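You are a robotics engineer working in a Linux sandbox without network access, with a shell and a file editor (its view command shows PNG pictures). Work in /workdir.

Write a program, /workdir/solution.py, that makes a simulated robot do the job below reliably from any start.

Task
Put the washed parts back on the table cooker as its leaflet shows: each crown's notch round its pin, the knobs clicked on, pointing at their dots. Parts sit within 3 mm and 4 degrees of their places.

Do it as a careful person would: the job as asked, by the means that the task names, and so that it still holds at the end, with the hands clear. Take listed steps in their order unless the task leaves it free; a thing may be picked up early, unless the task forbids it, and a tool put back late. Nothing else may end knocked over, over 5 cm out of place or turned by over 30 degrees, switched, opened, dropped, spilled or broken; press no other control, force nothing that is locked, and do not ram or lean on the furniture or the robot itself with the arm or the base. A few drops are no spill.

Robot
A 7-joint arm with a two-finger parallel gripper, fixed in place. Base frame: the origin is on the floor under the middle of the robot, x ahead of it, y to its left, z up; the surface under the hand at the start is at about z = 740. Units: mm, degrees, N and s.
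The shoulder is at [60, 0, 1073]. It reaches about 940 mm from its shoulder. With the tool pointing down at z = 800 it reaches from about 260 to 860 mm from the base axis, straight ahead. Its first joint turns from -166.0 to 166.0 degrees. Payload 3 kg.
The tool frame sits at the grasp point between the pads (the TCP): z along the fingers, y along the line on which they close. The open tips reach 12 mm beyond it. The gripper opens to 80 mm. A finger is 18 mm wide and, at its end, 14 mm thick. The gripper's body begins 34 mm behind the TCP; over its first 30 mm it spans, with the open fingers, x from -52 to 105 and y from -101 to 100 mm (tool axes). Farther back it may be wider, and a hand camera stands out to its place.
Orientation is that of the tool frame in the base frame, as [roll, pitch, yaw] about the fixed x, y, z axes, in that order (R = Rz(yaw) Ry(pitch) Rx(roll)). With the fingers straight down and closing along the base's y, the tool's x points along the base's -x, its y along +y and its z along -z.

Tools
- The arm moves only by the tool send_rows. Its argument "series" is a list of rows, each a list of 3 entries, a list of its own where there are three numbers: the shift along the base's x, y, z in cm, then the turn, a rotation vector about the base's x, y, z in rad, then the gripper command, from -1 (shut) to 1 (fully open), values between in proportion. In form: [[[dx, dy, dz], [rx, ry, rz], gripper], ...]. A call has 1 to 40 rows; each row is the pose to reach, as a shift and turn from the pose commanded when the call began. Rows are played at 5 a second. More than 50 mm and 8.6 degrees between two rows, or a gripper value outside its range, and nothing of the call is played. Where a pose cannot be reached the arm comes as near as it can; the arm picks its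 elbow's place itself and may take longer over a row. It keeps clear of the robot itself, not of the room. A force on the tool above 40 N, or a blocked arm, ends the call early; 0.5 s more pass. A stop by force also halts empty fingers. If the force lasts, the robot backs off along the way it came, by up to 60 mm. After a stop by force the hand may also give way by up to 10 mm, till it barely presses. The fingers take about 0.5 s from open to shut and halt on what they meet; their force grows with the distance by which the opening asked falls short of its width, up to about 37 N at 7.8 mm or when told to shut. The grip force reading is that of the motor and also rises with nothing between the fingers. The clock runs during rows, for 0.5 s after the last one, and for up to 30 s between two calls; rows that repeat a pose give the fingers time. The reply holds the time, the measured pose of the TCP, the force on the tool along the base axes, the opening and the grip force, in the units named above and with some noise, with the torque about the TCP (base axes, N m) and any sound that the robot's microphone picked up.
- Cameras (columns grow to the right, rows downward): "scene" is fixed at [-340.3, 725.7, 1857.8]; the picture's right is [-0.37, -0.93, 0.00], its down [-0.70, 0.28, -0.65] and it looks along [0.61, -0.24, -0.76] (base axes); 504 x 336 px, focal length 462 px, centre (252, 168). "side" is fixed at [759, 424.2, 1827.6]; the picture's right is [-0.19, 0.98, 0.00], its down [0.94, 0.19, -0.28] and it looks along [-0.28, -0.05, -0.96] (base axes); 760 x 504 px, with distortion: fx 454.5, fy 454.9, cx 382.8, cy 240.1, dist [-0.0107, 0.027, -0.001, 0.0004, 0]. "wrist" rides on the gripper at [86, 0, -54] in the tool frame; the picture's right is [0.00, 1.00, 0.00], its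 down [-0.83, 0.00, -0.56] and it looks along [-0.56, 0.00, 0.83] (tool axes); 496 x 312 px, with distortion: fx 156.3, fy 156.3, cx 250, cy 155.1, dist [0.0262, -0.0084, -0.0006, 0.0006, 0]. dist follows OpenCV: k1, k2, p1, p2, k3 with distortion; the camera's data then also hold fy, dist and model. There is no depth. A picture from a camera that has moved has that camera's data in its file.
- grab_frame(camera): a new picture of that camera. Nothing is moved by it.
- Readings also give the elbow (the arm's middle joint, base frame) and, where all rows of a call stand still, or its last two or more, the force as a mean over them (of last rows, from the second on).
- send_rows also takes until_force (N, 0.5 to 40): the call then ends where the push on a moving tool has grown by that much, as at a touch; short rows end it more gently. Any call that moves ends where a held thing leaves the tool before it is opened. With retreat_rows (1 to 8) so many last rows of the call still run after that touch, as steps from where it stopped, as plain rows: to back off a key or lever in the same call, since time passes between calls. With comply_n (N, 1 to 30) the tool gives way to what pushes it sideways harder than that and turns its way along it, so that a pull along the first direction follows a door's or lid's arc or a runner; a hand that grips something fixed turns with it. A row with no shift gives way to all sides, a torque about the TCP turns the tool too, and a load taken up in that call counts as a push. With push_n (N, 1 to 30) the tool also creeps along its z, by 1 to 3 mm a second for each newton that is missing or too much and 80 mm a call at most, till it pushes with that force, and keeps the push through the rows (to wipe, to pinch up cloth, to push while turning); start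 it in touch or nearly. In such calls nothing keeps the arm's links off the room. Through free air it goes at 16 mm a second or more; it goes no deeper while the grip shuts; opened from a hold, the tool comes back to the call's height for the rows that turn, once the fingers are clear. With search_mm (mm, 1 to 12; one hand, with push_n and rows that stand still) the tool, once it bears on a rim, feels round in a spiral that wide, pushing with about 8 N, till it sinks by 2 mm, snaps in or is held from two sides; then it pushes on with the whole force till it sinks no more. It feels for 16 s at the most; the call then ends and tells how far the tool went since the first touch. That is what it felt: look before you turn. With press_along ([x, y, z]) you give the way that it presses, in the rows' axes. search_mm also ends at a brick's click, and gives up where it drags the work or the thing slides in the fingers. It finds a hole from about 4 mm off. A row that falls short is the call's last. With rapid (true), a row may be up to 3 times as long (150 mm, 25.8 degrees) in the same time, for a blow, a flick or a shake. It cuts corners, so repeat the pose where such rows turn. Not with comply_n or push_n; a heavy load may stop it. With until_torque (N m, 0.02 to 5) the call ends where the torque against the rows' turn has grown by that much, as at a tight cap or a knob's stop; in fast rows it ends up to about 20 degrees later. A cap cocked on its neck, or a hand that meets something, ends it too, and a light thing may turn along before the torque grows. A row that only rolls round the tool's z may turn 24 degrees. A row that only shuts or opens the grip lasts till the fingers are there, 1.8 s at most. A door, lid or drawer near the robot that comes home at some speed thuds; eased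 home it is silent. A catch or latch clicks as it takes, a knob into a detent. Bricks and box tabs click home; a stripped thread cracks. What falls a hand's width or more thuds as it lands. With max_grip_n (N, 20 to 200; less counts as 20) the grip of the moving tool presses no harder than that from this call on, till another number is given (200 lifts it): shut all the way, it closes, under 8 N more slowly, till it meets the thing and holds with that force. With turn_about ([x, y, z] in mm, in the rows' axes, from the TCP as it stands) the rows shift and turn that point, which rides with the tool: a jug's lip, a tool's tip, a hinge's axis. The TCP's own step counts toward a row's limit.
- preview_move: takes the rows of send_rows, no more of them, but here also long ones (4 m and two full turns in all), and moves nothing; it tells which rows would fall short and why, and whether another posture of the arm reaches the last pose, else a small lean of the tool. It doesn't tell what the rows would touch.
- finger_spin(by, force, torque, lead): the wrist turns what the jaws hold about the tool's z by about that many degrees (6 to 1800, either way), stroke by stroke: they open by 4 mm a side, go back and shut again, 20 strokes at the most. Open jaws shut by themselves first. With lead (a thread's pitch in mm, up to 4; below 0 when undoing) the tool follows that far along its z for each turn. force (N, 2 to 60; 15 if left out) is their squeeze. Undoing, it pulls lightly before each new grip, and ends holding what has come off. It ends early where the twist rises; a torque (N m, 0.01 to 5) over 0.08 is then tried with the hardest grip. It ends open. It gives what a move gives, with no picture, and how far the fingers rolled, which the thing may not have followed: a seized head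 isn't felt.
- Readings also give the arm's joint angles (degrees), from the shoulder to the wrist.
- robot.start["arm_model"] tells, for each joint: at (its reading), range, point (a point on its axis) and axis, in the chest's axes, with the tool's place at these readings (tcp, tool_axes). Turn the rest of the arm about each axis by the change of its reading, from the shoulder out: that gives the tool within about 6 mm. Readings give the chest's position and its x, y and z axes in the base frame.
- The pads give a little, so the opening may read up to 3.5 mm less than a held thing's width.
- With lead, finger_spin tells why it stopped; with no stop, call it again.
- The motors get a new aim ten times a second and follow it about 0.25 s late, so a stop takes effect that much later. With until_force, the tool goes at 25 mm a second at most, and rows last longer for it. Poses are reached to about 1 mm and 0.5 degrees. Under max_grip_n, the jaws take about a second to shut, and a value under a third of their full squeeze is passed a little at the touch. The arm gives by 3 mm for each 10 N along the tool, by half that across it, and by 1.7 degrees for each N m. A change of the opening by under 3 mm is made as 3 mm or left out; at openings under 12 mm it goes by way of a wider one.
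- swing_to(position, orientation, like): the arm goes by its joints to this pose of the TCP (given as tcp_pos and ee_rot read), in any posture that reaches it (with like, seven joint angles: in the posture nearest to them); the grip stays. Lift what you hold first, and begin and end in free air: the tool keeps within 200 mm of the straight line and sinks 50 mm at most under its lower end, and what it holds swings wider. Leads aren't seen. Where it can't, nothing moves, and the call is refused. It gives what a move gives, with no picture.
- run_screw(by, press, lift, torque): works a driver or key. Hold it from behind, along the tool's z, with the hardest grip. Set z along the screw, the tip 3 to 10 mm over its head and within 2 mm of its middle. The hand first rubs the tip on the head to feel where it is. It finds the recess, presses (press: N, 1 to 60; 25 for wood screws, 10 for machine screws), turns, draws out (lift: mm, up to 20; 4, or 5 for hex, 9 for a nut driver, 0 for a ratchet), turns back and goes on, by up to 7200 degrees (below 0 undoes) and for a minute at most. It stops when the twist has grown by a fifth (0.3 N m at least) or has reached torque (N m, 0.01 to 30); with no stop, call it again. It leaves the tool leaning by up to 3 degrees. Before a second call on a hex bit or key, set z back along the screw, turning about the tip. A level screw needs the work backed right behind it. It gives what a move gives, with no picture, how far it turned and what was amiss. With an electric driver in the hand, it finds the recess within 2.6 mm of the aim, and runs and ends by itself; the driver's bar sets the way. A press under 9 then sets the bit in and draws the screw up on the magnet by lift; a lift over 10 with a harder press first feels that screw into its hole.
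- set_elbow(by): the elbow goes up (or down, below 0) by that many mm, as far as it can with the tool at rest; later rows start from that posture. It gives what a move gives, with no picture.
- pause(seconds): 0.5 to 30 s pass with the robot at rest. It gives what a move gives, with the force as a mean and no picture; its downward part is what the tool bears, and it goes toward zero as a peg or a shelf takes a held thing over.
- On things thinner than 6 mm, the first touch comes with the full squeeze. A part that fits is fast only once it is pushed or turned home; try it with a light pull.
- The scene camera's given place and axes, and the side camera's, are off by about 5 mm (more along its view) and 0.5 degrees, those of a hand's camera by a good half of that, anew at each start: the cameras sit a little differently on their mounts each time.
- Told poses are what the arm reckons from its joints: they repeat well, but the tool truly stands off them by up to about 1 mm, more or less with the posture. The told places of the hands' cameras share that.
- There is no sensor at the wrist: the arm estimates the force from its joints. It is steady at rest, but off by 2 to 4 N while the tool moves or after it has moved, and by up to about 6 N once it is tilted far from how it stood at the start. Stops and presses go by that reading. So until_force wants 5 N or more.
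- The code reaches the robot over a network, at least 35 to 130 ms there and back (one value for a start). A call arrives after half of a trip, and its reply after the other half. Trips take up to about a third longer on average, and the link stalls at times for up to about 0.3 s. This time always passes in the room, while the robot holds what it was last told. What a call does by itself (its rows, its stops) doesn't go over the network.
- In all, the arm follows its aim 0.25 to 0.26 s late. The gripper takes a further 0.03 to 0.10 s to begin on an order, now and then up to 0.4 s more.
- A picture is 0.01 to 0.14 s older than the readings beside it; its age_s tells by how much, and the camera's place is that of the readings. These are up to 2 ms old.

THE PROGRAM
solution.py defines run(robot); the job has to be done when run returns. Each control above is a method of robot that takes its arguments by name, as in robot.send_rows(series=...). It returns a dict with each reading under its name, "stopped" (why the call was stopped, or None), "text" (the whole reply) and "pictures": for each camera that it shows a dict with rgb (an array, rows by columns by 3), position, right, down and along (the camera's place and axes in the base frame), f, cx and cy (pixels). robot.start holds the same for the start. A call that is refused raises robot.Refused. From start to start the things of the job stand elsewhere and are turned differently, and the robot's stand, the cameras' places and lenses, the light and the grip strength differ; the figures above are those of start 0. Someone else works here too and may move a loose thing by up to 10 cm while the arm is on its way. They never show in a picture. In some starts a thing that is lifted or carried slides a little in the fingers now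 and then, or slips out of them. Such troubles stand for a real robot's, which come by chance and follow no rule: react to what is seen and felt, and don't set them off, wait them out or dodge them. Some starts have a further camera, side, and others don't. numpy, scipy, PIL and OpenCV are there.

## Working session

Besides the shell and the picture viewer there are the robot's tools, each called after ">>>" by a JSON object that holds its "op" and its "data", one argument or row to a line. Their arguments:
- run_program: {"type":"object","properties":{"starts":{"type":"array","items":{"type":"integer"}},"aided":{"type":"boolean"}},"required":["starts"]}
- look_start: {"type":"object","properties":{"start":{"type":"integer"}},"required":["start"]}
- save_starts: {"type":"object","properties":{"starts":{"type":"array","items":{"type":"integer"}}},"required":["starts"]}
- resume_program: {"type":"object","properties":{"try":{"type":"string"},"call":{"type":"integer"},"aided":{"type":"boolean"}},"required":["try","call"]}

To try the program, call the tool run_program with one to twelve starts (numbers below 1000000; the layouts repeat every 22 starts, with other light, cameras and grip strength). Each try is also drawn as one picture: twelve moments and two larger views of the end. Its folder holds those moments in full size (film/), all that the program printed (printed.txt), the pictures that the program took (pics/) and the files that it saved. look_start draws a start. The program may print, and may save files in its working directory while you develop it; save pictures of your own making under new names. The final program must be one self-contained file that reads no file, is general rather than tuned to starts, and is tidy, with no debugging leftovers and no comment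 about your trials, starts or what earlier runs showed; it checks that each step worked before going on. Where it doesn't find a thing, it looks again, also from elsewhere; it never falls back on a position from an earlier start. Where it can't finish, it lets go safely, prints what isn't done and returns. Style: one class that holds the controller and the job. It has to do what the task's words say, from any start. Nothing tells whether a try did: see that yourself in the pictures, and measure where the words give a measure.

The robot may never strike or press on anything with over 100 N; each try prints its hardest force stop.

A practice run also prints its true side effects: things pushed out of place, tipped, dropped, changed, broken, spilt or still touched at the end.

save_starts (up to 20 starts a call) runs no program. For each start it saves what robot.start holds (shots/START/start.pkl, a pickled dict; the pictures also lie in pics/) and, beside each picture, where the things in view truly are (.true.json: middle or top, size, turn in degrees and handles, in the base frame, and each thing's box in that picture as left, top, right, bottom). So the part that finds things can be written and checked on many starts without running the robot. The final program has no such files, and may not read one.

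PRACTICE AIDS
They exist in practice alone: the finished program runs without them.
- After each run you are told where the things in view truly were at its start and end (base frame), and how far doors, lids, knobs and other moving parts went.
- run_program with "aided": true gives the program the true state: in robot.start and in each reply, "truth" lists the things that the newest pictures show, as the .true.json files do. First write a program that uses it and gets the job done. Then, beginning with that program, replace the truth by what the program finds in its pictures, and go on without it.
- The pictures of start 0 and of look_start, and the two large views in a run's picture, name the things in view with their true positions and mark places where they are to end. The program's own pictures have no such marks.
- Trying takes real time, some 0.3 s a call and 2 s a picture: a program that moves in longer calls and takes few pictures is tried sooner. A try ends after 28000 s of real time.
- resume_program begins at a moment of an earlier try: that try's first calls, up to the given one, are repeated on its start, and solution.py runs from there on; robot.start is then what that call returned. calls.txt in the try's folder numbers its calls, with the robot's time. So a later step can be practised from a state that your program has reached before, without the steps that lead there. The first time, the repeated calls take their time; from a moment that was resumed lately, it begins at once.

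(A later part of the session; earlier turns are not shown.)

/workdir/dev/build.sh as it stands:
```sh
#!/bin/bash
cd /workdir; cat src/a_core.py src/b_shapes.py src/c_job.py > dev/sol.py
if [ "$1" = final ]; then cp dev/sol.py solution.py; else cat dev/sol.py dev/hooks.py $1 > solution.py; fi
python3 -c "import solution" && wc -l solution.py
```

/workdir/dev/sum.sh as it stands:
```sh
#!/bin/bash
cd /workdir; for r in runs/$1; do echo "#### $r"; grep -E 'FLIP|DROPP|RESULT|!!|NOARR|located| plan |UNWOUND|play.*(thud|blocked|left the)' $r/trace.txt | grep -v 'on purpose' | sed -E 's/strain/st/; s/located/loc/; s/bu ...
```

>>> {"op": "run_program", "data": {
  "starts": [21,20,14,19],
  "aided": true
}}

```text
start 21: the program ran to its end; ended at 226 s after 97 calls; force stops 0; side effects: none; picture: runs/042_start21/film.png
truly, at the start (base frame, mm): large burner crown middle [191.0, 497.0, 752.0], turned -24.0 degrees; large burner cap middle [332.0, 156.0, 745.0], turned 138.0 degrees; pan support middle [355.0, 728.0, 762.0], turned 132.0 degrees; small burner crown middle [293.0, 242.0, 752.0], turned -17.0 degrees; small burner cap middle [90.0, 397.0, 745.0], turned 138.0 degrees; pan support middle [790.0, 266.0, 762.0], turned 62.0 degrees; coffee pot ring middle [565.0, 86.0, 746.0], turned 81.0 degrees; cooker knob middle [210.0, 318.0, 752.0], turned 170.0 degrees; cooker knob middle [428.0, 70.0, 752.0], turned 139.0 degrees; glass peg middle [26.0, 627.0, 801.0], turned 135.0 degrees; glass peg middle [58.0, 659.0, 801.0], turned 135.0 degrees; table cooker middle [436.0, 372.0, 780.0], turned -45.0 degrees; glass peg middle [90.0, 691.0, 801.0], turned 135.0 degrees; drain stopper middle [-41.0, 567.0, 752.0], turned 135.0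 degrees; divider middle [121.0, 722.0, 800.0], turned -45.0 degrees; peg block middle [90.0, 691.0, 753.0], turned -45.0 degrees
truly, at the end (base frame, mm): large burner crown middle [191.0, 497.0, 752.0], turned -24.0 degrees; large burner cap middle [332.0, 156.0, 745.0], turned 138.0 degrees; pan support middle [377.0, 454.0, 824.0], turned -135.0 degrees; small burner crown middle [293.0, 242.0, 752.0], turned -17.0 degrees; small burner cap middle [90.0, 397.0, 745.0], turned 138.0 degrees; pan support middle [517.0, 312.0, 824.0], turned 45.0 degrees; coffee pot ring middle [565.0, 86.0, 746.0], turned 81.0 degrees; cooker knob middle [210.0, 318.0, 752.0], turned 170.0 degrees; cooker knob middle [428.0, 70.0, 752.0], turned 139.0 degrees; table cooker middle [436.0, 372.0, 780.0], turned -45.0 degrees; cooker leaflet middle [629.0, 559.0, 873.0], turned -49.0 degrees

start 20: the program ran to its end; ended at 195 s after 86 calls; force stops 0; side effects: none; picture: runs/042_start20/film.png
truly, at the start (base frame, mm): large burner crown middle [209.0, 565.0, 752.0], turned 103.0 degrees; large burner cap middle [500.0, 170.0, 745.0], turned -119.0 degrees; pan support middle [291.0, 678.0, 762.0], turned -137.0 degrees; small burner crown middle [374.0, 296.0, 752.0], turned 177.0 degrees; small burner cap middle [193.0, 433.0, 745.0], turned 144.0 degrees; pan support middle [858.0, 348.0, 762.0], turned 52.0 degrees; coffee pot ring middle [721.0, 236.0, 746.0], turned -169.0 degrees; cooker knob middle [243.0, 373.0, 752.0], turned 96.0 degrees; cooker knob middle [613.0, 117.0, 752.0], turned 114.0 degrees; table cooker middle [506.0, 443.0, 780.0], turned -45.0 degrees
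truly, at the end (base frame, mm): large burner crown middle [209.0, 565.0, 752.0], turned 103.0 degrees; large burner cap middle [500.0, 170.0, 745.0], turned -119.0 degrees; pan support middle [448.0, 525.0, 824.0], turned -135.0 degrees; small burner crown middle [374.0, 296.0, 752.0], turned 177.0 degrees; small burner cap middle [193.0, 433.0, 745.0], turned 144.0 degrees; pan support middle [589.0, 383.0, 824.0], turned 45.0 degrees; coffee pot ring middle [721.0, 236.0, 746.0], turned -169.0 degrees; cooker knob middle [243.0, 373.0, 752.0], turned 96.0 degrees; cooker knob middle [613.0, 117.0, 752.0], turned 114.0 degrees; table cooker middle [506.0, 443.0, 780.0], turned -45.0 degrees; cooker leaflet middle [635.0, 687.0, 873.0], turned -47.0 degrees

start 14: the program ran to its end; ended at 164 s after 75 calls; force stops 0; side effects: none; picture: runs/042_start14/film.png
truly, at the start (base frame, mm): large burner crown middle [140.0, 545.0, 752.0], turned -152.0 degrees; large burner cap middle [448.0, 264.0, 745.0], turned 136.0 degrees; pan support middle [395.0, 771.0, 762.0], turned 42.0 degrees; small burner crown middle [418.0, 342.0, 752.0], turned -40.0 degrees; small burner cap middle [280.0, 453.0, 745.0], turned -20.0 degrees; pan support middle [800.0, 302.0, 762.0], turned -31.0 degrees; coffee pot ring middle [662.0, 172.0, 746.0], turned -21.0 degrees; cooker knob middle [365.0, 381.0, 752.0], turned 18.0 degrees; cooker knob middle [545.0, 206.0, 752.0], turned -45.0 degrees; table cooker middle [542.0, 478.0, 780.0], turned -45.0 degrees
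truly, at the end (base frame, mm): large burner crown middle [140.0, 545.0, 752.0], turned -152.0 degrees; large burner cap middle [448.0, 264.0, 745.0], turned 136.0 degrees; pan support middle [483.0, 560.0, 824.0], turned 45.0 degrees; small burner crown middle [418.0, 342.0, 752.0], turned -40.0 degrees; small burner cap middle [280.0, 453.0, 745.0], turned -20.0 degrees; pan support middle [624.0, 419.0, 824.0], turned -45.0 degrees; coffee pot ring middle [662.0, 172.0, 746.0], turned -21.0 degrees; cooker knob middle [365.0, 381.0, 752.0], turned 18.0 degrees; cooker knob middle [545.0, 206.0, 752.0], turned -45.0 degrees; table cooker middle [542.0, 478.0, 780.0], turned -45.0 degrees; cooker leaflet middle [758.0, 625.0, 873.0], turned -45.0 degrees

start 19: the program ran to its end; ended at 231 s after 108 calls; force stops 0; side effects: none; picture: runs/042_start19/film.png
truly, at the start (base frame, mm): large burner crown middle [628.0, 317.0, 752.0], turned 135.0 degrees; large burner cap middle [563.0, -102.0, 745.0], turned 71.0 degrees; pan support middle [793.0, 248.0, 762.0], turned -3.0 degrees; small burner crown middle [600.0, 77.0, 752.0], turned 90.0 degrees; small burner cap middle [573.0, 164.0, 745.0], turned 99.0 degrees; pan support middle [838.0, -356.0, 762.0], turned -96.0 degrees; coffee pot ring middle [588.0, -347.0, 746.0], turned -124.0 degrees; cooker knob middle [595.0, -12.0, 752.0], turned -5.0 degrees; cooker knob middle [554.0, -197.0, 752.0], turned -74.0 degrees; table cooker middle [771.0, -45.0, 780.0], turned -90.0 degrees
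truly, at the end (base frame, mm): large burner crown middle [628.0, 317.0, 752.0], turned 135.0 degrees; large burner cap middle [563.0, -102.0, 745.0], turned 71.0 degrees; pan support middle [787.0, 55.0, 824.0], turned 90.0 degrees; small burner crown middle [600.0, 77.0, 752.0], turned 90.0 degrees; small burner cap middle [573.0, 164.0, 745.0], turned 99.0 degrees; pan support middle [788.0, -145.0, 824.0], turned -180.0 degrees; coffee pot ring middle [588.0, -347.0, 746.0], turned -124.0 degrees; cooker knob middle [595.0, -12.0, 752.0], turned -5.0 degrees; cooker knob middle [554.0, -197.0, 752.0], turned -74.0 degrees; table cooker middle [771.0, -45.0, 780.0], turned -90.0 degrees; cooker leaflet middle [1040.0, -19.0, 873.0], turned -96.0 degrees
```

```bash
cd /workdir; for r in runs/042_*; do echo "## $r"; grep -E 'SWIVEL|NOPLAN|laid|located| plan |fit pick|grip|leaflet|!!|RESULT|play' $r/trace.txt | sed -E 's/strain/st/; s/located/loc/; s/cpu [0-9]*//; s/\.0([], )])/\1/g; s/ st 0 0 stoop 0 0 out 0//; s/ +/ /g; s/pan support//' | cut -c1-150 | head -42; done | head -120
```

```text
## runs/042_start14
 37 fit find_leaflet leaflet [6, 7, 8] [-0.5 -3.9 -0. 0. 0. -0. ] 0.55
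 37 leaflet [ 46.68 140.63]
 53 loc [394.7 770.4 762.3] yaw 42 tilt 0 [('', [395, 771, 762], 42, 0)]
 53 NOPLAN 44 45
 58 loc [395. 770.3 762.3] yaw 42 tilt 0 [('', [395, 771, 762], 42, 0)]
 58 NOPLAN 33 45
 64 loc [395. 770.3 762.3] yaw 42 tilt 0 [('', [395, 771, 762], 42, 0)]
 64 plan 2.7 head 132 -> 135 lean 10 10 z 45 w 6 st 1.8 0 stoop 0 0 out 0.2 clear [14. 25. 25. 25.] 
 71 fit pick support [12] [-0.1 0.3 0. 0. -0. 0. ] 0.84
 77 grip 0 5.8 28.1
 77 fit pick support [13] [ 0. 0.2 0. -0. -0. 0. ] 0.74
 85 play 8 8 z 848.1 want 841.4 gap 5.8 in row 7: TOUCH
 93 RESULT left  True
 99 loc [800.6 301.5 762.3] yaw 59 tilt 0 [('', [800, 302, 762], -31, 0)]
 99 SWIVEL -33
 99 plan 8.7 head 206 -> 225 lean 10 10 z 46 w 6 clear [16. 25. 13. 10.] LAY [291. 51.] tilt 0 -> 0 
 111 fit pick support [19] [ 0.2 0.3 0. 0. -0. -0.1] 0.87
 116 grip 0 5.8 28.7
 116 fit pick support [20] [-0.3 -1.1 0. -0. 0. -0.2] 0.68
 122 play 8 12 z 786.8 want 774.6 gap 5.8 in row 8: TOUCH
 125 laid at [795.01 319.41] 45.05670408594256
 130 loc [795. 319.9 762.3] yaw 45 tilt 0 [('', [795, 321, 762], -45, 0)]
 130 NOPLAN 33 45
 136 loc [794.9 319.8 762.3] yaw 45 tilt 0 [('', [795, 321, 762], -45, 0)]
 136 plan 0.2 head 45 -> 45 lean 5 5 z 45 w 6 clear [15. 24. 25. 25.] 
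 144 fit pick support [23] [ 0.1 -0. 0. -0. -0. 0.1] 0.89
 149 grip 0 5.8 28.0
 149 fit pick support [24] [ 0.1 0. 0. 0. 0. -0. ] 0.78
 156 play 8 8 z 847.4 want 840.6 gap 5.8 in row 7: TOUCH
 164 RESULT right  True
## runs/042_start19
 37 fit find_leaflet leaflet [6, 7, 8] [-0.8 2.5 0. 0. -0. 0.3] 0.56
 37 leaflet [-38.48 152.64]
 55 loc [793.4 247.1 761.6] yaw 87 tilt 0 [('', [793, 248, 762], -3, 0)]
 55 SWIVEL 44
 55 plan 12.8 head -4 -> 15 lean 10 10 z 46 w 6 st 1.4 1.4 stoop 0 0 out 0 clear [18. 25. 13. 18.] LAY [-297. -1.] tilt 0 -> 0 
 66 fit pick support [10] [ 0. -0.4 0. -0. 0. -0. ] 0.86
 71 grip 0 5.9 31.8
 71 fit pick support [11] [ 0.8 -1.6 0. -0. 0. -0.1] 0.65
 77 play 8 12 z 786 want 774.1 gap 5.9 in row 8: TOUCH
 79 laid at [786.98 251.44] 149.85969230465213
 84 loc [787.2 251.4 761.6] yaw 60 tilt 0 [('', [787, 252, 762], 60, 0)]
 84 SWIVEL 22
 84 plan 7.9 head 127 -> 105 lean 10 10 z 46 w 6.2 clear [13. 25. 13. 25.] LAY [-297. -1.] tilt 0 -> 0 
 93 fit pick support [13] [ 0.3 -0. 0. -0. -0. 0. ] 0.89
 98 grip 0 5.9 30.8
 98 fit pick support [14] [-0.6 0.1 0. -0. -0. -0.2] 0.83
 104 play 8 12 z 786.1 want 773.9 gap 5.9 in row 9: TOUCH
 106 laid at [786.98 251.44] 59.85969230465212
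 108 loc [786.9 251.9 761.6] yaw 60 tilt 0 [('', [787, 253, 762], 60, 0)]
 108 plan 0.2 head 105 -> 135 lean 0 0 z 44 w 6 clear [16. 25. 25. 25.] 
 115 fit pick support [16] [-0.1 -0. 0. 0. -0. -0. ] 0.90
 120 grip 0 5.9 31.3
 120 fit pick support [17] [-0. -0.2 0. 0. -0. -0.2] 0.82
 128 play 8 7 z 845.9 want 838.8 gap 5.9 in row 6: TOUCH
 136 RESULT left  True
 142 loc [ 838.2 -357.1 761.6] yaw 83 tilt 0 [('', [838, -356, 762], -96, 0)]
 142 SWIVEL -44
 142 plan 36.9 head 84 -> 75 lean 30 30 z 46 w 6 st 0.5 0 stoop 0 0 out 17.3 clear [25. 25. 18. 25.] LAY [-297. 39.] tilt 0 -> 0 
 152 fit pick support [23] [ 0.4 -0.2 0. 0. -0. 0.2] 0.80
 158 grip 0 5.9 30.8
 158 fit pick support [24] [ 3.5 -2.9 -0. 0. -0. 0. ] 0.76
 168 play 8 14 z 786.7 want 774.4 gap 5.9 in row 9: TOUCH
 171 laid at [826.98 251.34] 29.859692304652118
 174 loc [826.3 251. 761.6] yaw 30 tilt 0 [('', [826, 252, 762], -150, 0)]
 174 SWIVEL 44
 174 plan 36.4 head 119 -> 75 lean 30 30 z 46 w 6 st 2.3 0 stoop 0 0 out 10.5 clear [ 6. 25. 13. 25.] LAY [-297. 39.] tilt 0 -> 0 
 184 fit pick support [26] [ 0. -0. -0. 0. 0. -0.1] 0.86
 189 grip 0 5.9 31.0
 189 fit pick support [27] [ 7.1 -6.8 -0. 0. -0. -0.1] 0.81
 195 play 8 12 z 786.2 want 773.8 gap 5.9 in row 9: TOUCH
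 198 laid at [826.98 251.34] 29.859692304652118
 201 loc [826.8 252. 761.6] yaw 30 tilt 0 [('', [827, 253, 762], -150, 0)]
## runs/042_start20
 37 fit find_leaflet leaflet [6, 7, 8] [ 0.1 -0.4 0. 0. -0. -0.4] 0.53
 37 leaflet [-88.62 146.98]
 52 loc [290.5 677.3 762. ] yaw 43 tilt 0 [('', [291, 678, 762], -137, 0)]
 52 SWIVEL 22
 52 plan 7.8 head 155 -> 135 lean 10 10 z 46 w 6 clear [15. 25. 13. 25.] LAY [-317. 4.] tilt 0 -> 0 
 63 fit pick support [10] [-0. 0.1 0. 0. -0. -0.1] 0.86
 68 grip 0 5.7 37.4
 68 fit pick support [11] [-0.1 0.1 0. -0. -0. -0. ] 0.80
 73 play 8 12 z 786.7 want 774.6 gap 5.7 in row 7: TOUCH
 76 laid at [295.64 680.04] 44.969158906950646
 78 loc [296.1 680.1 762. ] yaw 45 tilt 0 [('', [297, 681, 762], -135, 0)]
 78 NOPLAN 33 45
 84 loc [296. 680.1 762. ] yaw 45 tilt 0 [('', [297, 681, 762], -135, 0)]
 84 plan 0 head 225 -> 225 lean 0 0 z 44 w 6 clear [16. 25. 25. 25.] 
 94 fit pick support [14] [-0.2 0. 0. 0. -0. 0. ] 0.83
 99 grip 0 5.7 37.1
 99 fit pick support [15] [-0.4 -0.2 0. 0. 0. -0.1] 0.75
 107 play 8 8 z 846.8 want 839.6 gap 5.7 in row 7: TOUCH
 114 RESULT left  True
 118 loc [856.4 347.1 762. ] yaw 52 tilt 0 [('', [858, 348, 762], 52, 0)]
 118 SWIVEL -44
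 118 plan 23.3 head 188 -> 255 lean 30 30 z 46 w 6 st 3.4 0 stoop 0 0 out 0.5 clear [12. 25. 20. 25.] LAY [-297. 44.] tilt 0 -> 0 
 132 fit pick support [21] [ 0.4 -0.1 0. -0. -0. 0.1] 0.90
 137 grip 0 6.1 36.7
 137 fit pick support [22] [-0.7 -0.6 -0. -0. 0. -0.5] 0.18
 148 play 8 14 z 787.6 want 775.4 gap 6.1 in row 10: TOUCH
 152 laid at [338.07 694.16] 74.96915890695064
 157 loc [344.6 697.3 762. ] yaw 75 tilt 0 [('', [345, 698, 762], 75, 0)]
 157 NOPLAN 22 45
 163 loc [344.6 697.6 762. ] yaw 75 tilt 0 [('', [345, 698, 762], 75, 0)]
 163 plan 0.4 head 165 -> 135 lean 5 5 z 45 w 6 clear [15. 25. 25. 25.] 
 172 fit pick support [25] [-0.6 0.3 0. -0. -0. -0. ] 0.88
 177 grip 0 5.7 37.2
 177 fit pick support [26] [-0.6 0.6 0. 0. -0. 0.1] 0.81
 187 play 8 8 z 846.8 want 840.1 gap 5.7 in row 7: TOUCH
 194 RESULT right  True
## runs/042_start21
 38 fit find_leaflet leaflet [6, 7, 8] [-1.5 1.9 0. 0. 0. 0.5] 0.52
 38 leaflet [ -4.14 152.21]
 58 loc [352.9 727.7 762.4] yaw 42 tilt 0 [('', [355, 728, 762], 132, 0)]
 58 NOPLAN 33 45
 64 loc [353.3 727. 762.4] yaw 41 tilt 0 [('', [355, 728, 762], 132, 0)]
 64 SWIVEL -22
 64 plan 31.6 head 110 -> 255 lean 30 30 z 46 w 6 st 4.6 5.6 stoop 0 0 out 1.5 clear [11. 25. 9. 25.] LAY [-307. 41.] tilt 0 -> 0 
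 74 fit pick support [11] [-0.2 0.2 -0. 0. -0. -0. ] 0.87
```

```bash
cd /workdir; dev/build.sh; time (timeout 560 python3 dev/moved.py 0 5 crown,cap,ring,knob > /tmp/o0 2>&1 &  timeout 560 python3 dev/moved.py 1 5 crown,cap,ring,knob > /tmp/o1 2>&1; wait); cat /tmp/o0 /tmp/o1 | sed 's/np.float64//g'
```

```text
1573 solution.py
  0 large cap ((109.0), (-201.0)) fit 50 plan 46 strain 0 near 25 
0 35 lays 5 median 1.1
2 35 lays 5 median 0.5
  4 small cap ((-245.0), (-32.0)) fit 50 plan 50 strain 0 near 25 
  4 small cap ((-231.0), (-32.0)) fit 50 plan 50 strain 0 near 25 
4 35 lays 3 median 0.3
6 35 lays 7 median 1.2
8 35 lays 4 median 0.7
10 35 lays 5 median 1.1
12 35 lays 4 median 0.5
14 35 lays 8 median 2.4
16 35 lays 5 median 0.7
  18 large cap ((269.0), (-31.0)) fit 50 plan 34 strain 1 near 25 
  18 large cap ((385.0), (-29.0)) fit 50 plan 50 strain 1 near 25 
18 35 lays 12 median 2.7
20 35 lays 9 median 3.4
1 35 lays 10 median 1.5
  3 small cap ((-127.0), (-176.0)) fit 50 plan 50 strain 0 near 25 
3 35 lays 5 median 2.1
5 35 lays 7 median 0.7
7 35 lays 6 median 0.9
  9 left knob ((-13.0), (-188.0)) fit 50 plan 29 strain 0 near 25 
9 35 lays 6 median 1.0
  11 small crown ((-24.0), (-174.0)) fit 50 plan 48 strain 0 near 25 
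  11 small crown ((-20.0), (-179.0)) fit 50 plan 30 strain 0 near 25 
11 35 lays 8 median 0.7
  13 small crown ((22.0), (-176.0)) fit 48 plan 26 strain 0 near 25 
  13 large cap ((64.0), (-185.0)) fit 36 plan 26 strain 2 near 25 
  13 large cap ((93.0), (-181.0)) fit 38 plan 25 strain 2 near 25 
  13 left knob ((-59.0), (-183.0)) fit 50 plan 28 strain 0 near 25 
13 35 lays 8 median 1.0
15 35 lays 4 median 0.8
  17 left knob ((-76.0), (-173.0)) fit 50 plan 27 strain 1 near 25 
17 35 lays 6 median 0.9
19 35 lays 4 median 0.1
21 35 lays 5 median 1.0
real	8m29.665s
user	15m15.258s
sys	0m0.534s
```

>>> {"op": "run_program", "data": {
  "starts": [307]
}}

```text
start 307: the program ran to its end; ended at 421 s after 223 calls; force stops 0; side effects: none; picture: runs/043_start307/film.png
truly, at the start (base frame, mm): large burner crown middle [191.0, 497.0, 752.0], turned -24.0 degrees; large burner cap middle [332.0, 156.0, 745.0], turned 138.0 degrees; pan support middle [355.0, 728.0, 762.0], turned 132.0 degrees; small burner crown middle [293.0, 242.0, 752.0], turned -17.0 degrees; small burner cap middle [90.0, 397.0, 745.0], turned 138.0 degrees; pan support middle [790.0, 266.0, 762.0], turned 62.0 degrees; coffee pot ring middle [565.0, 86.0, 746.0], turned 81.0 degrees; cooker knob middle [210.0, 318.0, 752.0], turned 170.0 degrees; cooker knob middle [428.0, 70.0, 752.0], turned 139.0 degrees; glass peg middle [26.0, 627.0, 801.0], turned 135.0 degrees; glass peg middle [58.0, 659.0, 801.0], turned 135.0 degrees; glass peg middle [90.0, 691.0, 801.0], turned 135.0 degrees; drain stopper middle [-41.0, 567.0, 752.0], turned 135.0 degrees; divider middle [121.0, 722.0, 800.0], turned -45.0 degrees; peg block middle [90.0, 691.0, 753.0], turned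 -45.0 degrees; divider middle [153.0, 754.0, 800.0], turned -45.0 degrees
truly, at the end (base frame, mm): large burner crown middle [376.0, 454.0, 815.0], turned -46.0 degrees; large burner cap middle [376.0, 454.0, 827.0], turned 137.0 degrees; pan support middle [377.0, 454.0, 824.0], turned 135.0 degrees; small burner crown middle [518.0, 313.0, 815.0], turned -45.0 degrees; small burner cap middle [518.0, 312.0, 827.0], turned 136.0 degrees; pan support middle [518.0, 313.0, 824.0], turned 45.0 degrees; coffee pot ring middle [518.0, 313.0, 846.0], turned 135.0 degrees; cooker knob middle [332.0, 332.0, 814.0], turned -45.0 degrees; cooker knob middle [395.0, 268.0, 814.0], turned -45.0 degrees; table cooker middle [436.0, 372.0, 780.0], turned -45.0 degrees; cooker leaflet middle [629.0, 559.0, 873.0], turned -49.0 degrees; glass peg middle [58.0, 659.0, 801.0], turned 135.0 degrees; glass peg middle [90.0, 691.0, 801.0], turned 135.0 degrees; glass peg middle [26.0, 627.0, 801.0], turned 135.0 degrees; divider middle [121.0, 722.0, 800.0], turned -45.0 degrees; divider middle [153.0, 754.0, 800.0], turned -45.0 degrees
small cap: it isn't where it was
All parts are in their places.
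```

>>> {"op": "run_program", "data": {
  "starts": [312,313,314,315,316,317,318,319,320,321,328,329]
}}

```text
start 312: the program ran to its end; ended at 472 s after 237 calls; force stops 0; side effects: none; picture: runs/044_start312/film.png
truly, at the start (base frame, mm): large burner crown middle [201.0, 555.0, 752.0], turned 174.0 degrees; large burner cap middle [491.0, 154.0, 745.0], turned -110.0 degrees; pan support middle [391.0, 667.0, 762.0], turned 47.0 degrees; small burner crown middle [377.0, 280.0, 752.0], turned -43.0 degrees; small burner cap middle [318.0, 546.0, 745.0], turned 62.0 degrees; pan support middle [776.0, 210.0, 762.0], turned -25.0 degrees; coffee pot ring middle [676.0, -3.0, 746.0], turned -34.0 degrees; cooker knob middle [336.0, 330.0, 752.0], turned -59.0 degrees; cooker knob middle [545.0, 88.0, 752.0], turned -145.0 degrees; glass peg middle [132.0, 663.0, 801.0], turned 135.0 degrees; glass peg middle [164.0, 694.0, 801.0], turned 135.0 degrees; drain stopper middle [65.0, 602.0, 752.0], turned 135.0 degrees; table cooker middle [542.0, 407.0, 780.0], turned -45.0 degrees; glass peg middle [196.0, 726.0, 801.0], turned 135.0 degrees
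truly, at the end (base frame, mm): large burner crown middle [482.0, 490.0, 815.0], turned -45.0 degrees; large burner cap middle [482.0, 490.0, 827.0], turned -110.0 degrees; pan support middle [483.0, 489.0, 824.0], turned 45.0 degrees; small burner crown middle [624.0, 348.0, 815.0], turned -45.0 degrees; small burner cap middle [624.0, 348.0, 827.0], turned 62.0 degrees; pan support middle [624.0, 348.0, 824.0], turned -45.0 degrees; coffee pot ring middle [623.0, 348.0, 846.0], turned 15.0 degrees; cooker knob middle [438.0, 367.0, 814.0], turned -45.0 degrees; cooker knob middle [501.0, 303.0, 814.0], turned -45.0 degrees; table cooker middle [542.0, 407.0, 780.0], turned -45.0 degrees; cooker leaflet middle [748.0, 624.0, 873.0], turned -45.0 degrees; glass peg middle [164.0, 694.0, 801.0], turned 135.0 degrees; glass peg middle [196.0, 726.0, 801.0], turned 135.0 degrees; glass peg middle [132.0, 663.0, 801.0], turned 135.0 degrees; divider middle [227.0, 757.0, 800.0], turned -45.0 degrees; divider middle [259.0, 789.0, 800.0], turned -45.0 degrees
small crown: it isn't where it was
left pan support: it slipped in the fingers
All parts are in their places.

start 313: the program ran to its end; ended at 403 s after 205 calls; force stops 0; side effects: none; picture: runs/044_start313/film.png
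truly, at the start (base frame, mm): large burner crown middle [570.0, 204.0, 752.0], turned -163.0 degrees; large burner cap middle [570.0, -226.0, 745.0], turned -75.0 degrees; pan support middle [791.0, 184.0, 762.0], turned 21.0 degrees; small burner crown middle [576.0, -127.0, 752.0], turned -124.0 degrees; small burner cap middle [560.0, 33.0, 745.0], turned 10.0 degrees; pan support middle [741.0, -449.0, 762.0], turned -171.0 degrees; coffee pot ring middle [575.0, -425.0, 746.0], turned 12.0 degrees; cooker knob middle [575.0, -55.0, 752.0], turned -112.0 degrees; cooker knob middle [543.0, -308.0, 752.0], turned -43.0 degrees; glass peg middle [662.0, 325.0, 801.0], turned 90.0 degrees; drain stopper middle [572.0, 330.0, 752.0], turned 90.0 degrees; peg tip middle [572.0, 420.0, 750.0], turned 90.0 degrees; glass peg middle [707.0, 325.0, 801.0], turned 90.0 degrees; peg tip middle [628.0, 420.0, 750.0], turned 90.0 degrees
truly, at the end (base frame, mm): large burner crown middle [787.0, -45.0, 815.0], turned -90.0 degrees; large burner cap middle [788.0, -44.0, 827.0], turned -75.0 degrees; pan support middle [787.0, -45.0, 824.0], turned 0.0 degrees; small burner crown middle [787.0, -245.0, 815.0], turned -90.0 degrees; small burner cap middle [787.0, -245.0, 827.0], turned 11.0 degrees; pan support middle [787.0, -245.0, 824.0], turned -180.0 degrees; coffee pot ring middle [788.0, -245.0, 846.0], turned -30.0 degrees; cooker knob middle [669.0, -100.0, 814.0], turned -89.0 degrees; cooker knob middle [669.0, -190.0, 814.0], turned -89.0 degrees; table cooker middle [771.0, -145.0, 780.0], turned -90.0 degrees; cooker leaflet middle [1041.0, -78.0, 873.0], turned -88.0 degrees; glass peg middle [707.0, 325.0, 801.0], turned 90.0 degrees; glass peg middle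 [752.0, 325.0, 801.0], turned 90.0 degrees; glass peg middle [662.0, 325.0, 801.0], turned 90.0 degrees; divider middle [796.0, 325.0, 800.0], turned -90.0 degrees; divider middle [841.0, 325.0, 800.0], turned -90.0 degrees
All parts are in their places.

start 314: the program ran to its end; ended at 417 s after 216 calls; force stops 0; side effects: none; picture: runs/044_start314/film.png
truly, at the start (base frame, mm): large burner crown middle [214.0, 544.0, 752.0], turned 50.0 degrees; large burner cap middle [477.0, 250.0, 745.0], turned -10.0 degrees; pan support middle [388.0, 710.0, 762.0], turned -102.0 degrees; small burner crown middle [357.0, 393.0, 752.0], turned -68.0 degrees; small burner cap middle [241.0, 456.0, 745.0], turned 102.0 degrees; pan support middle [824.0, 225.0, 762.0], turned -85.0 degrees; coffee pot ring middle [690.0, 94.0, 746.0], turned -159.0 degrees; cooker knob middle [308.0, 517.0, 752.0], turned -155.0 degrees; cooker knob middle [577.0, 128.0, 752.0], turned -67.0 degrees; table cooker middle [577.0, 443.0, 780.0], turned -45.0 degrees
truly, at the end (base frame, mm): large burner crown middle [518.0, 525.0, 815.0], turned -44.0 degrees; large burner cap middle [518.0, 524.0, 827.0], turned -11.0 degrees; pan support middle [518.0, 525.0, 824.0], turned -135.0 degrees; small burner crown middle [659.0, 384.0, 815.0], turned -45.0 degrees; small burner cap middle [659.0, 384.0, 827.0], turned 101.0 degrees; pan support middle [659.0, 384.0, 824.0], turned -45.0 degrees; coffee pot ring middle [659.0, 384.0, 846.0], turned -165.0 degrees; cooker knob middle [473.0, 402.0, 814.0], turned -45.0 degrees; cooker knob middle [537.0, 339.0, 814.0], turned -45.0 degrees; table cooker middle [577.0, 443.0, 780.0], turned -45.0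 degrees; cooker leaflet middle [849.0, 555.0, 873.0], turned -38.0 degrees; glass peg middle [199.0, 730.0, 801.0], turned 135.0 degrees; glass peg middle [231.0, 762.0, 801.0], turned 135.0 degrees; glass peg middle [168.0, 698.0, 801.0], turned 135.0 degrees; divider middle [262.0, 792.0, 800.0], turned -45.0 degrees; divider middle [294.0, 824.0, 800.0], turned -45.0 degrees
All parts are in their places.

start 315: the program ran to its end; ended at 543 s after 249 calls; force stops 0; side effects: none; picture: runs/044_start315/film.png
truly, at the start (base frame, mm): large burner crown middle [304.0, 369.0, 752.0], turned 64.0 degrees; large burner cap middle [542.0, 109.0, 745.0], turned 90.0 degrees; pan support middle [462.0, 563.0, 762.0], turned 25.0 degrees; small burner crown middle [471.0, 177.0, 752.0], turned -97.0 degrees; small burner cap middle [372.0, 283.0, 745.0], turned -46.0 degrees; pan support middle [910.0, 125.0, 762.0], turned -29.0 degrees; coffee pot ring middle [739.0, 11.0, 746.0], turned 132.0 degrees; cooker knob middle [431.0, 257.0, 752.0], turned -138.0 degrees; cooker knob middle [617.0, 25.0, 752.0], turned -157.0 degrees; table cooker middle [648.0, 301.0, 780.0], turned -45.0 degrees
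truly, at the end (base frame, mm): large burner crown middle [588.0, 383.0, 815.0], turned -45.0 degrees; large burner cap middle [588.0, 384.0, 827.0], turned 89.0 degrees; pan support middle [589.0, 384.0, 824.0], turned 45.0 degrees; small burner crown middle [730.0, 242.0, 815.0], turned -45.0 degrees; small burner cap middle [730.0, 242.0, 827.0], turned -46.0 degrees; pan support middle [730.0, 242.0, 824.0], turned -45.0 degrees; coffee pot ring middle [730.0, 241.0, 846.0], turned -165.0 degrees; cooker knob middle [544.0, 261.0, 814.0], turned -45.0 degrees; cooker knob middle [607.0, 197.0, 814.0], turned -45.0 degrees; table cooker middle [648.0, 301.0, 780.0], turned -45.0 degrees; cooker leaflet middle [911.0, 436.0, 873.0], turned -47.0 degrees; glass peg middle [270.0, 588.0, 801.0], turned 135.0 degrees; glass peg middle [302.0, 620.0, 801.0], turned 135.0 degrees; glass peg middle [238.0, 556.0, 801.0], turned 135.0 degrees; divider middle [333.0, 651.0, 800.0], turned -45.0 degrees; divider middle [365.0, 683.0, 800.0], turned -45.0 degrees
right knob: it slipped in the fingers
All parts are in their places.

start 316: the program ran to its end; ended at 574 s after 265 calls; force stops 0; side effects: none; picture: runs/044_start316/film.png
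truly, at the start (base frame, mm): large burner crown middle [284.0, 612.0, 752.0], turned 20.0 degrees; large burner cap middle [549.0, 260.0, 745.0], turned 146.0 degrees; pan support middle [416.0, 717.0, 762.0], turned -138.0 degrees; small burner crown middle [457.0, 319.0, 752.0], turned -148.0 degrees; small burner cap middle [306.0, 423.0, 745.0], turned -81.0 degrees; pan support middle [872.0, 295.0, 762.0], turned -9.0 degrees; coffee pot ring middle [723.0, 183.0, 746.0], turned -48.0 degrees; cooker knob middle [377.0, 464.0, 752.0], turned 157.0 degrees; cooker knob middle [598.0, 144.0, 752.0], turned -5.0 degrees; drain stopper middle [136.0, 673.0, 752.0], turned 135.0 degrees; glass peg middle [203.0, 733.0, 801.0], turned 135.0 degrees; peg tip middle [72.0, 737.0, 750.0], turned 135.0 degrees; glass peg middle [235.0, 765.0, 801.0], turned 135.0 degrees; peg tip middle [112.0, 776.0, 750.0], turned 135.0 degrees; glass peg middle [267.0, 797.0, 801.0], turned 135.0 degrees; peg tip middle [151.0, 816.0, 750.0], turned 135.0 degrees
truly, at the end (base frame, mm): large burner crown middle [553.0, 560.0, 815.0], turned -45.0 degrees; large burner cap middle [553.0, 561.0, 827.0], turned 143.0 degrees; pan support middle [553.0, 561.0, 824.0], turned -135.0 degrees; small burner crown middle [694.0, 419.0, 815.0], turned -45.0 degrees; small burner cap middle [694.0, 419.0, 827.0], turned -80.0 degrees; pan support middle [694.0, 419.0, 824.0], turned -45.0 degrees; coffee pot ring middle [695.0, 419.0, 846.0], turned -105.0 degrees; cooker knob middle [508.0, 438.0, 814.0], turned -46.0 degrees; cooker knob middle [572.0, 374.0, 814.0], turned -45.0 degrees; table cooker middle [612.0, 478.0, 780.0], turned -45.0 degrees; cooker leaflet middle [832.0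, 675.0, 873.0], turned -40.0 degrees; glass peg middle [235.0, 765.0, 801.0], turned 135.0 degrees; glass peg middle [267.0, 797.0, 801.0], turned 135.0 degrees; glass peg middle [203.0, 733.0, 801.0], turned 135.0 degrees; divider middle [298.0, 828.0, 800.0], turned -45.0 degrees; divider middle [329.0, 860.0, 800.0], turned -45.0 degrees
small crown: it slipped in the fingers
small crown: it slipped in the fingers
All parts are in their places.

start 317: the program ran to its end; ended at 551 s after 255 calls; force stops 0; side effects: none; picture: runs/044_start317/film.png
truly, at the start (base frame, mm): large burner crown middle [347.0, 523.0, 752.0], turned 154.0 degrees; large burner cap middle [521.0, 199.0, 745.0], turned -66.0 degrees; pan support middle [427.0, 652.0, 762.0], turned -37.0 degrees; small burner crown middle [482.0, 273.0, 752.0], turned 39.0 degrees; small burner cap middle [302.0, 386.0, 745.0], turned 84.0 degrees; pan support middle [825.0, 194.0, 762.0], turned 53.0 degrees; coffee pot ring middle [709.0, 81.0, 746.0], turned -21.0 degrees; cooker knob middle [413.0, 352.0, 752.0], turned 37.0 degrees; cooker knob middle [574.0, 142.0, 752.0], turned -35.0 degrees; table cooker middle [612.0, 407.0, 780.0], turned -45.0 degrees; glass peg middle [203.0, 663.0, 801.0], turned 135.0 degrees
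truly, at the end (base frame, mm): large burner crown middle [553.0, 490.0, 815.0], turned -45.0 degrees; large burner cap middle [553.0, 490.0, 827.0], turned -66.0 degrees; pan support middle [553.0, 489.0, 824.0], turned -45.0 degrees; small burner crown middle [695.0, 348.0, 815.0], turned -45.0 degrees; small burner cap middle [695.0, 348.0, 827.0], turned 80.0 degrees; pan support middle [695.0, 348.0, 824.0], turned 45.0 degrees; coffee pot ring middle [696.0, 348.0, 846.0], turned -45.0 degrees; cooker knob middle [508.0, 367.0, 814.0], turned -46.0 degrees; cooker knob middle [572.0, 303.0, 814.0], turned -45.0 degrees; table cooker middle [612.0, 407.0, 780.0], turned -45.0 degrees; cooker leaflet middle [820.0, 569.0, 873.0], turned -49.0 degrees; glass peg middle [235.0, 694.0, 801.0], turned 135.0 degrees; glass peg middle [267.0, 726.0, 801.0], turned 135.0 degrees; glass peg middle [203.0, 663.0, 801.0], turned 135.0 degrees; divider middle [298.0, 757.0, 800.0], turned -45.0 degrees; divider middle [329.0, 789.0, 800.0], turned -45.0 degrees
left knob: it slipped in the fingers
All parts are in their places.

start 318: the program ran to its end; ended at 424 s after 216 calls; force stops 0; side effects: none; picture: runs/044_start318/film.png
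truly, at the start (base frame, mm): large burner crown middle [232.0, 526.0, 752.0], turned -69.0 degrees; large burner cap middle [535.0, 198.0, 745.0], turned 101.0 degrees; pan support middle [457.0, 693.0, 762.0], turned 146.0 degrees; small burner crown middle [481.0, 279.0, 752.0], turned -120.0 degrees; small burner cap middle [302.0, 422.0, 745.0], turned -59.0 degrees; pan support middle [865.0, 247.0, 762.0], turned 134.0 degrees; coffee pot ring middle [710.0, 101.0, 746.0], turned -143.0 degrees; cooker knob middle [404.0, 318.0, 752.0], turned -37.0 degrees; cooker knob middle [615.0, 155.0, 752.0], turned 8.0 degrees; table cooker middle [612.0, 407.0, 780.0], turned -45.0 degrees
truly, at the end (base frame, mm): large burner crown middle [553.0, 490.0, 815.0], turned -45.0 degrees; large burner cap middle [554.0, 490.0, 827.0], turned 101.0 degrees; pan support middle [554.0, 489.0, 824.0], turned 135.0 degrees; small burner crown middle [695.0, 348.0, 815.0], turned -45.0 degrees; small burner cap middle [695.0, 348.0, 827.0], turned -59.0 degrees; pan support middle [695.0, 348.0, 824.0], turned 135.0 degrees; coffee pot ring middle [694.0, 348.0, 846.0], turned -165.0 degrees; cooker knob middle [508.0, 367.0, 814.0], turned -45.0 degrees; cooker knob middle [572.0, 303.0, 814.0], turned -45.0 degrees; table cooker middle [612.0, 407.0, 780.0], turned -45.0 degrees; cooker leaflet middle [871.0, 515.0, 873.0], turned -46.0 degrees; glass peg middle [235.0, 694.0, 801.0], turned 135.0 degrees; glass peg middle [267.0, 726.0, 801.0], turned 135.0 degrees; divider middle [298.0, 757.0, 800.0], turned -45.0 degrees; glass peg middle [203.0, 663.0, 801.0], turned 135.0 degrees; divider middle [329.0, 789.0, 800.0], turned -45.0 degrees
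All parts are in their places.

start 319: the program ran to its end; ended at 383 s after 205 calls; force stops 0; side effects: none; picture: runs/044_start319/film.png
truly, at the start (base frame, mm): large burner crown middle [244.0, 429.0, 752.0], turned 30.0 degrees; large burner cap middle [433.0, 249.0, 745.0], turned 135.0 degrees; pan support middle [304.0, 617.0, 762.0], turned -38.0 degrees; small burner crown middle [371.0, 305.0, 752.0], turned 133.0 degrees; small burner cap middle [161.0, 553.0, 745.0], turned -119.0 degrees; pan support middle [800.0, 211.0, 762.0], turned 136.0 degrees; coffee pot ring middle [682.0, 77.0, 746.0], turned 52.0 degrees; cooker knob middle [300.0, 330.0, 752.0], turned -73.0 degrees; cooker knob middle [534.0, 114.0, 752.0], turned 26.0 degrees; table cooker middle [542.0, 407.0, 780.0], turned -45.0 degrees
truly, at the end (base frame, mm): large burner crown middle [483.0, 489.0, 815.0], turned -45.0 degrees; large burner cap middle [483.0, 489.0, 827.0], turned 135.0 degrees; pan support middle [483.0, 490.0, 824.0], turned -45.0 degrees; small burner crown middle [624.0, 348.0, 815.0], turned -45.0 degrees; small burner cap middle [624.0, 348.0, 827.0], turned -119.0 degrees; pan support middle [624.0, 348.0, 824.0], turned 135.0 degrees; coffee pot ring middle [624.0, 348.0, 846.0], turned 15.0 degrees; cooker knob middle [438.0, 367.0, 814.0], turned -45.0 degrees; cooker knob middle [501.0, 303.0, 814.0], turned -45.0 degrees; table cooker middle [542.0, 407.0, 780.0], turned -45.0 degrees; cooker leaflet middle [734.0, 585.0, 873.0], turned -42.0 degrees; glass peg middle [164.0, 694.0, 801.0], turned 135.0 degrees; glass peg middle [196.0, 726.0, 801.0], turned 135.0 degrees; glass peg middle [132.0, 663.0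, 801.0], turned 135.0 degrees; divider middle [227.0, 757.0, 800.0], turned -45.0 degrees; divider middle [259.0, 789.0, 800.0], turned -45.0 degrees
All parts are in their places.

start 320: the program ran to its end; ended at 826 s after 340 calls; force stops 0; side effects: none; picture: runs/044_start320/film.png
truly, at the start (base frame, mm): large burner crown middle [254.0, 640.0, 752.0], turned 48.0 degrees; large burner cap middle [525.0, 236.0, 745.0], turned -49.0 degrees; pan support middle [400.0, 704.0, 762.0], turned 20.0 degrees; small burner crown middle [444.0, 307.0, 752.0], turned -56.0 degrees; small burner cap middle [280.0, 449.0, 745.0], turned 172.0 degrees; pan support middle [788.0, 224.0, 762.0], turned -52.0 degrees; coffee pot ring middle [703.0, 91.0, 746.0], turned 126.0 degrees; cooker knob middle [313.0, 518.0, 752.0], turned -70.0 degrees; cooker knob middle [648.0, 167.0, 752.0], turned -47.0 degrees; table cooker middle [577.0, 443.0, 780.0], turned -45.0 degrees
truly, at the end (base frame, mm): large burner crown middle [518.0, 525.0, 815.0], turned -45.0 degrees; large burner cap middle [518.0, 525.0, 827.0], turned -49.0 degrees; pan support middle [519.0, 525.0, 824.0], turned 45.0 degrees; small burner crown middle [660.0, 383.0, 815.0], turned -45.0 degrees; small burner cap middle [660.0, 384.0, 827.0], turned -146.0 degrees; pan support middle [659.0, 383.0, 824.0], turned -45.0 degrees; coffee pot ring middle [660.0, 384.0, 846.0], turned -165.0 degrees; cooker knob middle [473.0, 402.0, 814.0], turned -45.0 degrees; cooker knob middle [537.0, 339.0, 814.0], turned -45.0 degrees; table cooker middle [577.0, 443.0, 780.0], turned -45.0 degrees; cooker leaflet middle [871.0, 568.0, 873.0], turned -44.0 degrees;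 glass peg middle [199.0, 730.0, 801.0], turned 135.0 degrees; glass peg middle [231.0, 762.0, 801.0], turned 135.0 degrees; glass peg middle [168.0, 698.0, 801.0], turned 135.0 degrees; divider middle [262.0, 792.0, 800.0], turned -45.0 degrees; divider middle [294.0, 824.0, 800.0], turned -45.0 degrees
large crown: it isn't where it was
small cap: it slipped in the fingers
small cap: it slipped in the fingers
left knob: it slipped in the fingers
All parts are in their places.

start 321: the program ran to its end; ended at 1193 s after 379 calls; force stops 0; side effects: none; picture: runs/044_start321/film.png
truly, at the start (base frame, mm): large burner crown middle [203.0, 553.0, 752.0], turned 24.0 degrees; large burner cap middle [349.0, 151.0, 745.0], turned 145.0 degrees; pan support middle [327.0, 728.0, 762.0], turned -142.0 degrees; small burner crown middle [283.0, 258.0, 752.0], turned -74.0 degrees; small burner cap middle [146.0, 360.0, 745.0], turned -84.0 degrees; pan support middle [706.0, 221.0, 762.0], turned 47.0 degrees; coffee pot ring middle [538.0, 24.0, 746.0], turned 10.0 degrees; cooker knob middle [225.0, 322.0, 752.0], turned -73.0 degrees; cooker knob middle [455.0, 108.0, 752.0], turned -76.0 degrees; table cooker middle [436.0, 372.0, 780.0], turned -45.0 degrees; glass peg middle [58.0, 659.0, 801.0], turned 135.0 degrees; glass peg middle [90.0, 691.0, 801.0], turned 135.0 degrees; glass peg middle [26.0, 627.0, 801.0], turned 135.0 degrees; divider middle [121.0, 722.0, 800.0], turned -45.0 degrees; divider middle [153.0, 754.0, 800.0], turned -45.0 degrees; peg block middle [90.0, 691.0, 753.0], turned -45.0 degrees
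truly, at the end (base frame, mm): large burner crown middle [377.0, 454.0, 815.0], turned -45.0 degrees; large burner cap middle [376.0, 454.0, 827.0], turned 145.0 degrees; pan support middle [377.0, 455.0, 824.0], turned -135.0 degrees; small burner crown middle [518.0, 312.0, 815.0], turned -45.0 degrees; small burner cap middle [518.0, 312.0, 827.0], turned -84.0 degrees; pan support middle [517.0, 312.0, 824.0], turned 45.0 degrees; coffee pot ring middle [517.0, 312.0, 846.0], turned 75.0 degrees; cooker knob middle [395.0, 268.0, 814.0], turned -45.0 degrees; cooker knob middle [332.0, 332.0, 814.0], turned -45.0 degrees; table cooker middle [436.0, 372.0, 780.0], turned -45.0 degrees; cooker leaflet middle [618.0, 566.0, 873.0], turned -49.0 degrees; glass peg middle [58.0, 659.0, 801.0], turned 135.0 degrees; glass peg middle [90.0, 691.0, 801.0], turned 135.0 degrees; glass peg middle [26.0, 627.0, 801.0], turned 135.0 degrees; divider middle [121.0, 722.0, 800.0], turned -45.0 degrees; divider middle [153.0, 754.0, 800.0], turned -45.0 degrees
left knob: it slipped in the fingers
All parts are in their places.

start 328: the program ran to its end; ended at 537 s after 252 calls; force stops 0; side effects: none; picture: runs/044_start328/film.png
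truly, at the start (base frame, mm): large burner crown middle [209.0, 565.0, 752.0], turned 103.0 degrees; large burner cap middle [500.0, 170.0, 745.0], turned -119.0 degrees; pan support middle [291.0, 678.0, 762.0], turned -137.0 degrees; small burner crown middle [374.0, 296.0, 752.0], turned 177.0 degrees; small burner cap middle [193.0, 433.0, 745.0], turned 144.0 degrees; pan support middle [858.0, 348.0, 762.0], turned 52.0 degrees; coffee pot ring middle [721.0, 236.0, 746.0], turned -169.0 degrees; cooker knob middle [243.0, 373.0, 752.0], turned 96.0 degrees; cooker knob middle [613.0, 117.0, 752.0], turned 114.0 degrees; table cooker middle [506.0, 443.0, 780.0], turned -45.0 degrees; glass peg middle [97.0, 698.0, 801.0], turned 135.0 degrees; glass peg middle [129.0, 730.0, 801.0], turned 135.0 degrees; glass peg middle [161.0, 762.0, 801.0], turned 135.0 degrees; drain stopper middle [30.0, 638.0, 752.0], turned 135.0 degrees
truly, at the end (base frame, mm): large burner crown middle [447.0, 525.0, 815.0], turned -45.0 degrees; large burner cap middle [447.0, 525.0, 827.0], turned -123.0 degrees; pan support middle [448.0, 525.0, 824.0], turned -135.0 degrees; small burner crown middle [589.0, 383.0, 815.0], turned -45.0 degrees; small burner cap middle [589.0, 383.0, 827.0], turned 147.0 degrees; pan support middle [589.0, 384.0, 824.0], turned 45.0 degrees; coffee pot ring middle [589.0, 383.0, 846.0], turned -105.0 degrees; cooker knob middle [402.0, 402.0, 814.0], turned -46.0 degrees; cooker knob middle [466.0, 339.0, 814.0], turned -45.0 degrees; table cooker middle [506.0, 443.0, 780.0], turned -45.0 degrees; cooker leaflet middle [635.0, 687.0, 873.0], turned -47.0 degrees; glass peg middle [129.0, 730.0, 801.0], turned 135.0 degrees; glass peg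 middle [161.0, 762.0, 801.0], turned 135.0 degrees; glass peg middle [97.0, 698.0, 801.0], turned 135.0 degrees; divider middle [191.0, 792.0, 800.0], turned -45.0 degrees; divider middle [223.0, 824.0, 800.0], turned -45.0 degrees
large crown: the fingers didn't shut on it as they should
small cap: it slipped in the fingers
All parts are in their places.

start 329: the program ran to its end; ended at 423 s after 224 calls; force stops 1, the hardest at 40 N; side effects: none; picture: runs/044_start329/film.png
truly, at the start (base frame, mm): large burner crown middle [191.0, 497.0, 752.0], turned -24.0 degrees; large burner cap middle [332.0, 156.0, 745.0], turned 138.0 degrees; pan support middle [355.0, 728.0, 762.0], turned 132.0 degrees; small burner crown middle [293.0, 242.0, 752.0], turned -17.0 degrees; small burner cap middle [90.0, 397.0, 745.0], turned 138.0 degrees; pan support middle [790.0, 266.0, 762.0], turned 62.0 degrees; coffee pot ring middle [565.0, 86.0, 746.0], turned 81.0 degrees; cooker knob middle [210.0, 318.0, 752.0], turned 170.0 degrees; cooker knob middle [428.0, 70.0, 752.0], turned 139.0 degrees; table cooker middle [436.0, 372.0, 780.0], turned -45.0 degrees; glass peg middle [26.0, 627.0, 801.0], turned 135.0 degrees; glass peg middle [58.0, 659.0, 801.0], turned 135.0 degrees; glass peg middle [90.0, 691.0, 801.0], turned 135.0 degrees; divider middle [121.0, 722.0, 800.0], turned -45.0 degrees; drain stopper middle [-41.0, 567.0, 752.0], turned 135.0 degrees
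truly, at the end (base frame, mm): large burner crown middle [376.0, 454.0, 815.0], turned -45.0 degrees; large burner cap middle [376.0, 454.0, 827.0], turned 138.0 degrees; pan support middle [377.0, 454.0, 824.0], turned 135.0 degrees; small burner crown middle [517.0, 313.0, 815.0], turned -45.0 degrees; small burner cap middle [518.0, 313.0, 827.0], turned 138.0 degrees; pan support middle [517.0, 312.0, 824.0], turned 45.0 degrees; coffee pot ring middle [518.0, 313.0, 846.0], turned 135.0 degrees; cooker knob middle [332.0, 332.0, 814.0], turned -45.0 degrees; cooker knob middle [395.0, 268.0, 814.0], turned -45.0 degrees; table cooker middle [436.0, 372.0, 780.0], turned -45.0 degrees; cooker leaflet middle [629.0, 559.0, 873.0], turned -49.0 degrees; glass peg middle [58.0, 659.0, 801.0], turned 135.0 degrees; glass peg middle [90.0, 691.0, 801.0], turned 135.0 degrees; glass peg middle [26.0, 627.0, 801.0], turned 135.0 degrees; divider middle [121.0, 722.0, 800.0], turned -45.0 degrees; divider middle [153.0, 754.0, 800.0], turned -45.0 degrees
large crown: it isn't where it was
All parts are in their places.
```

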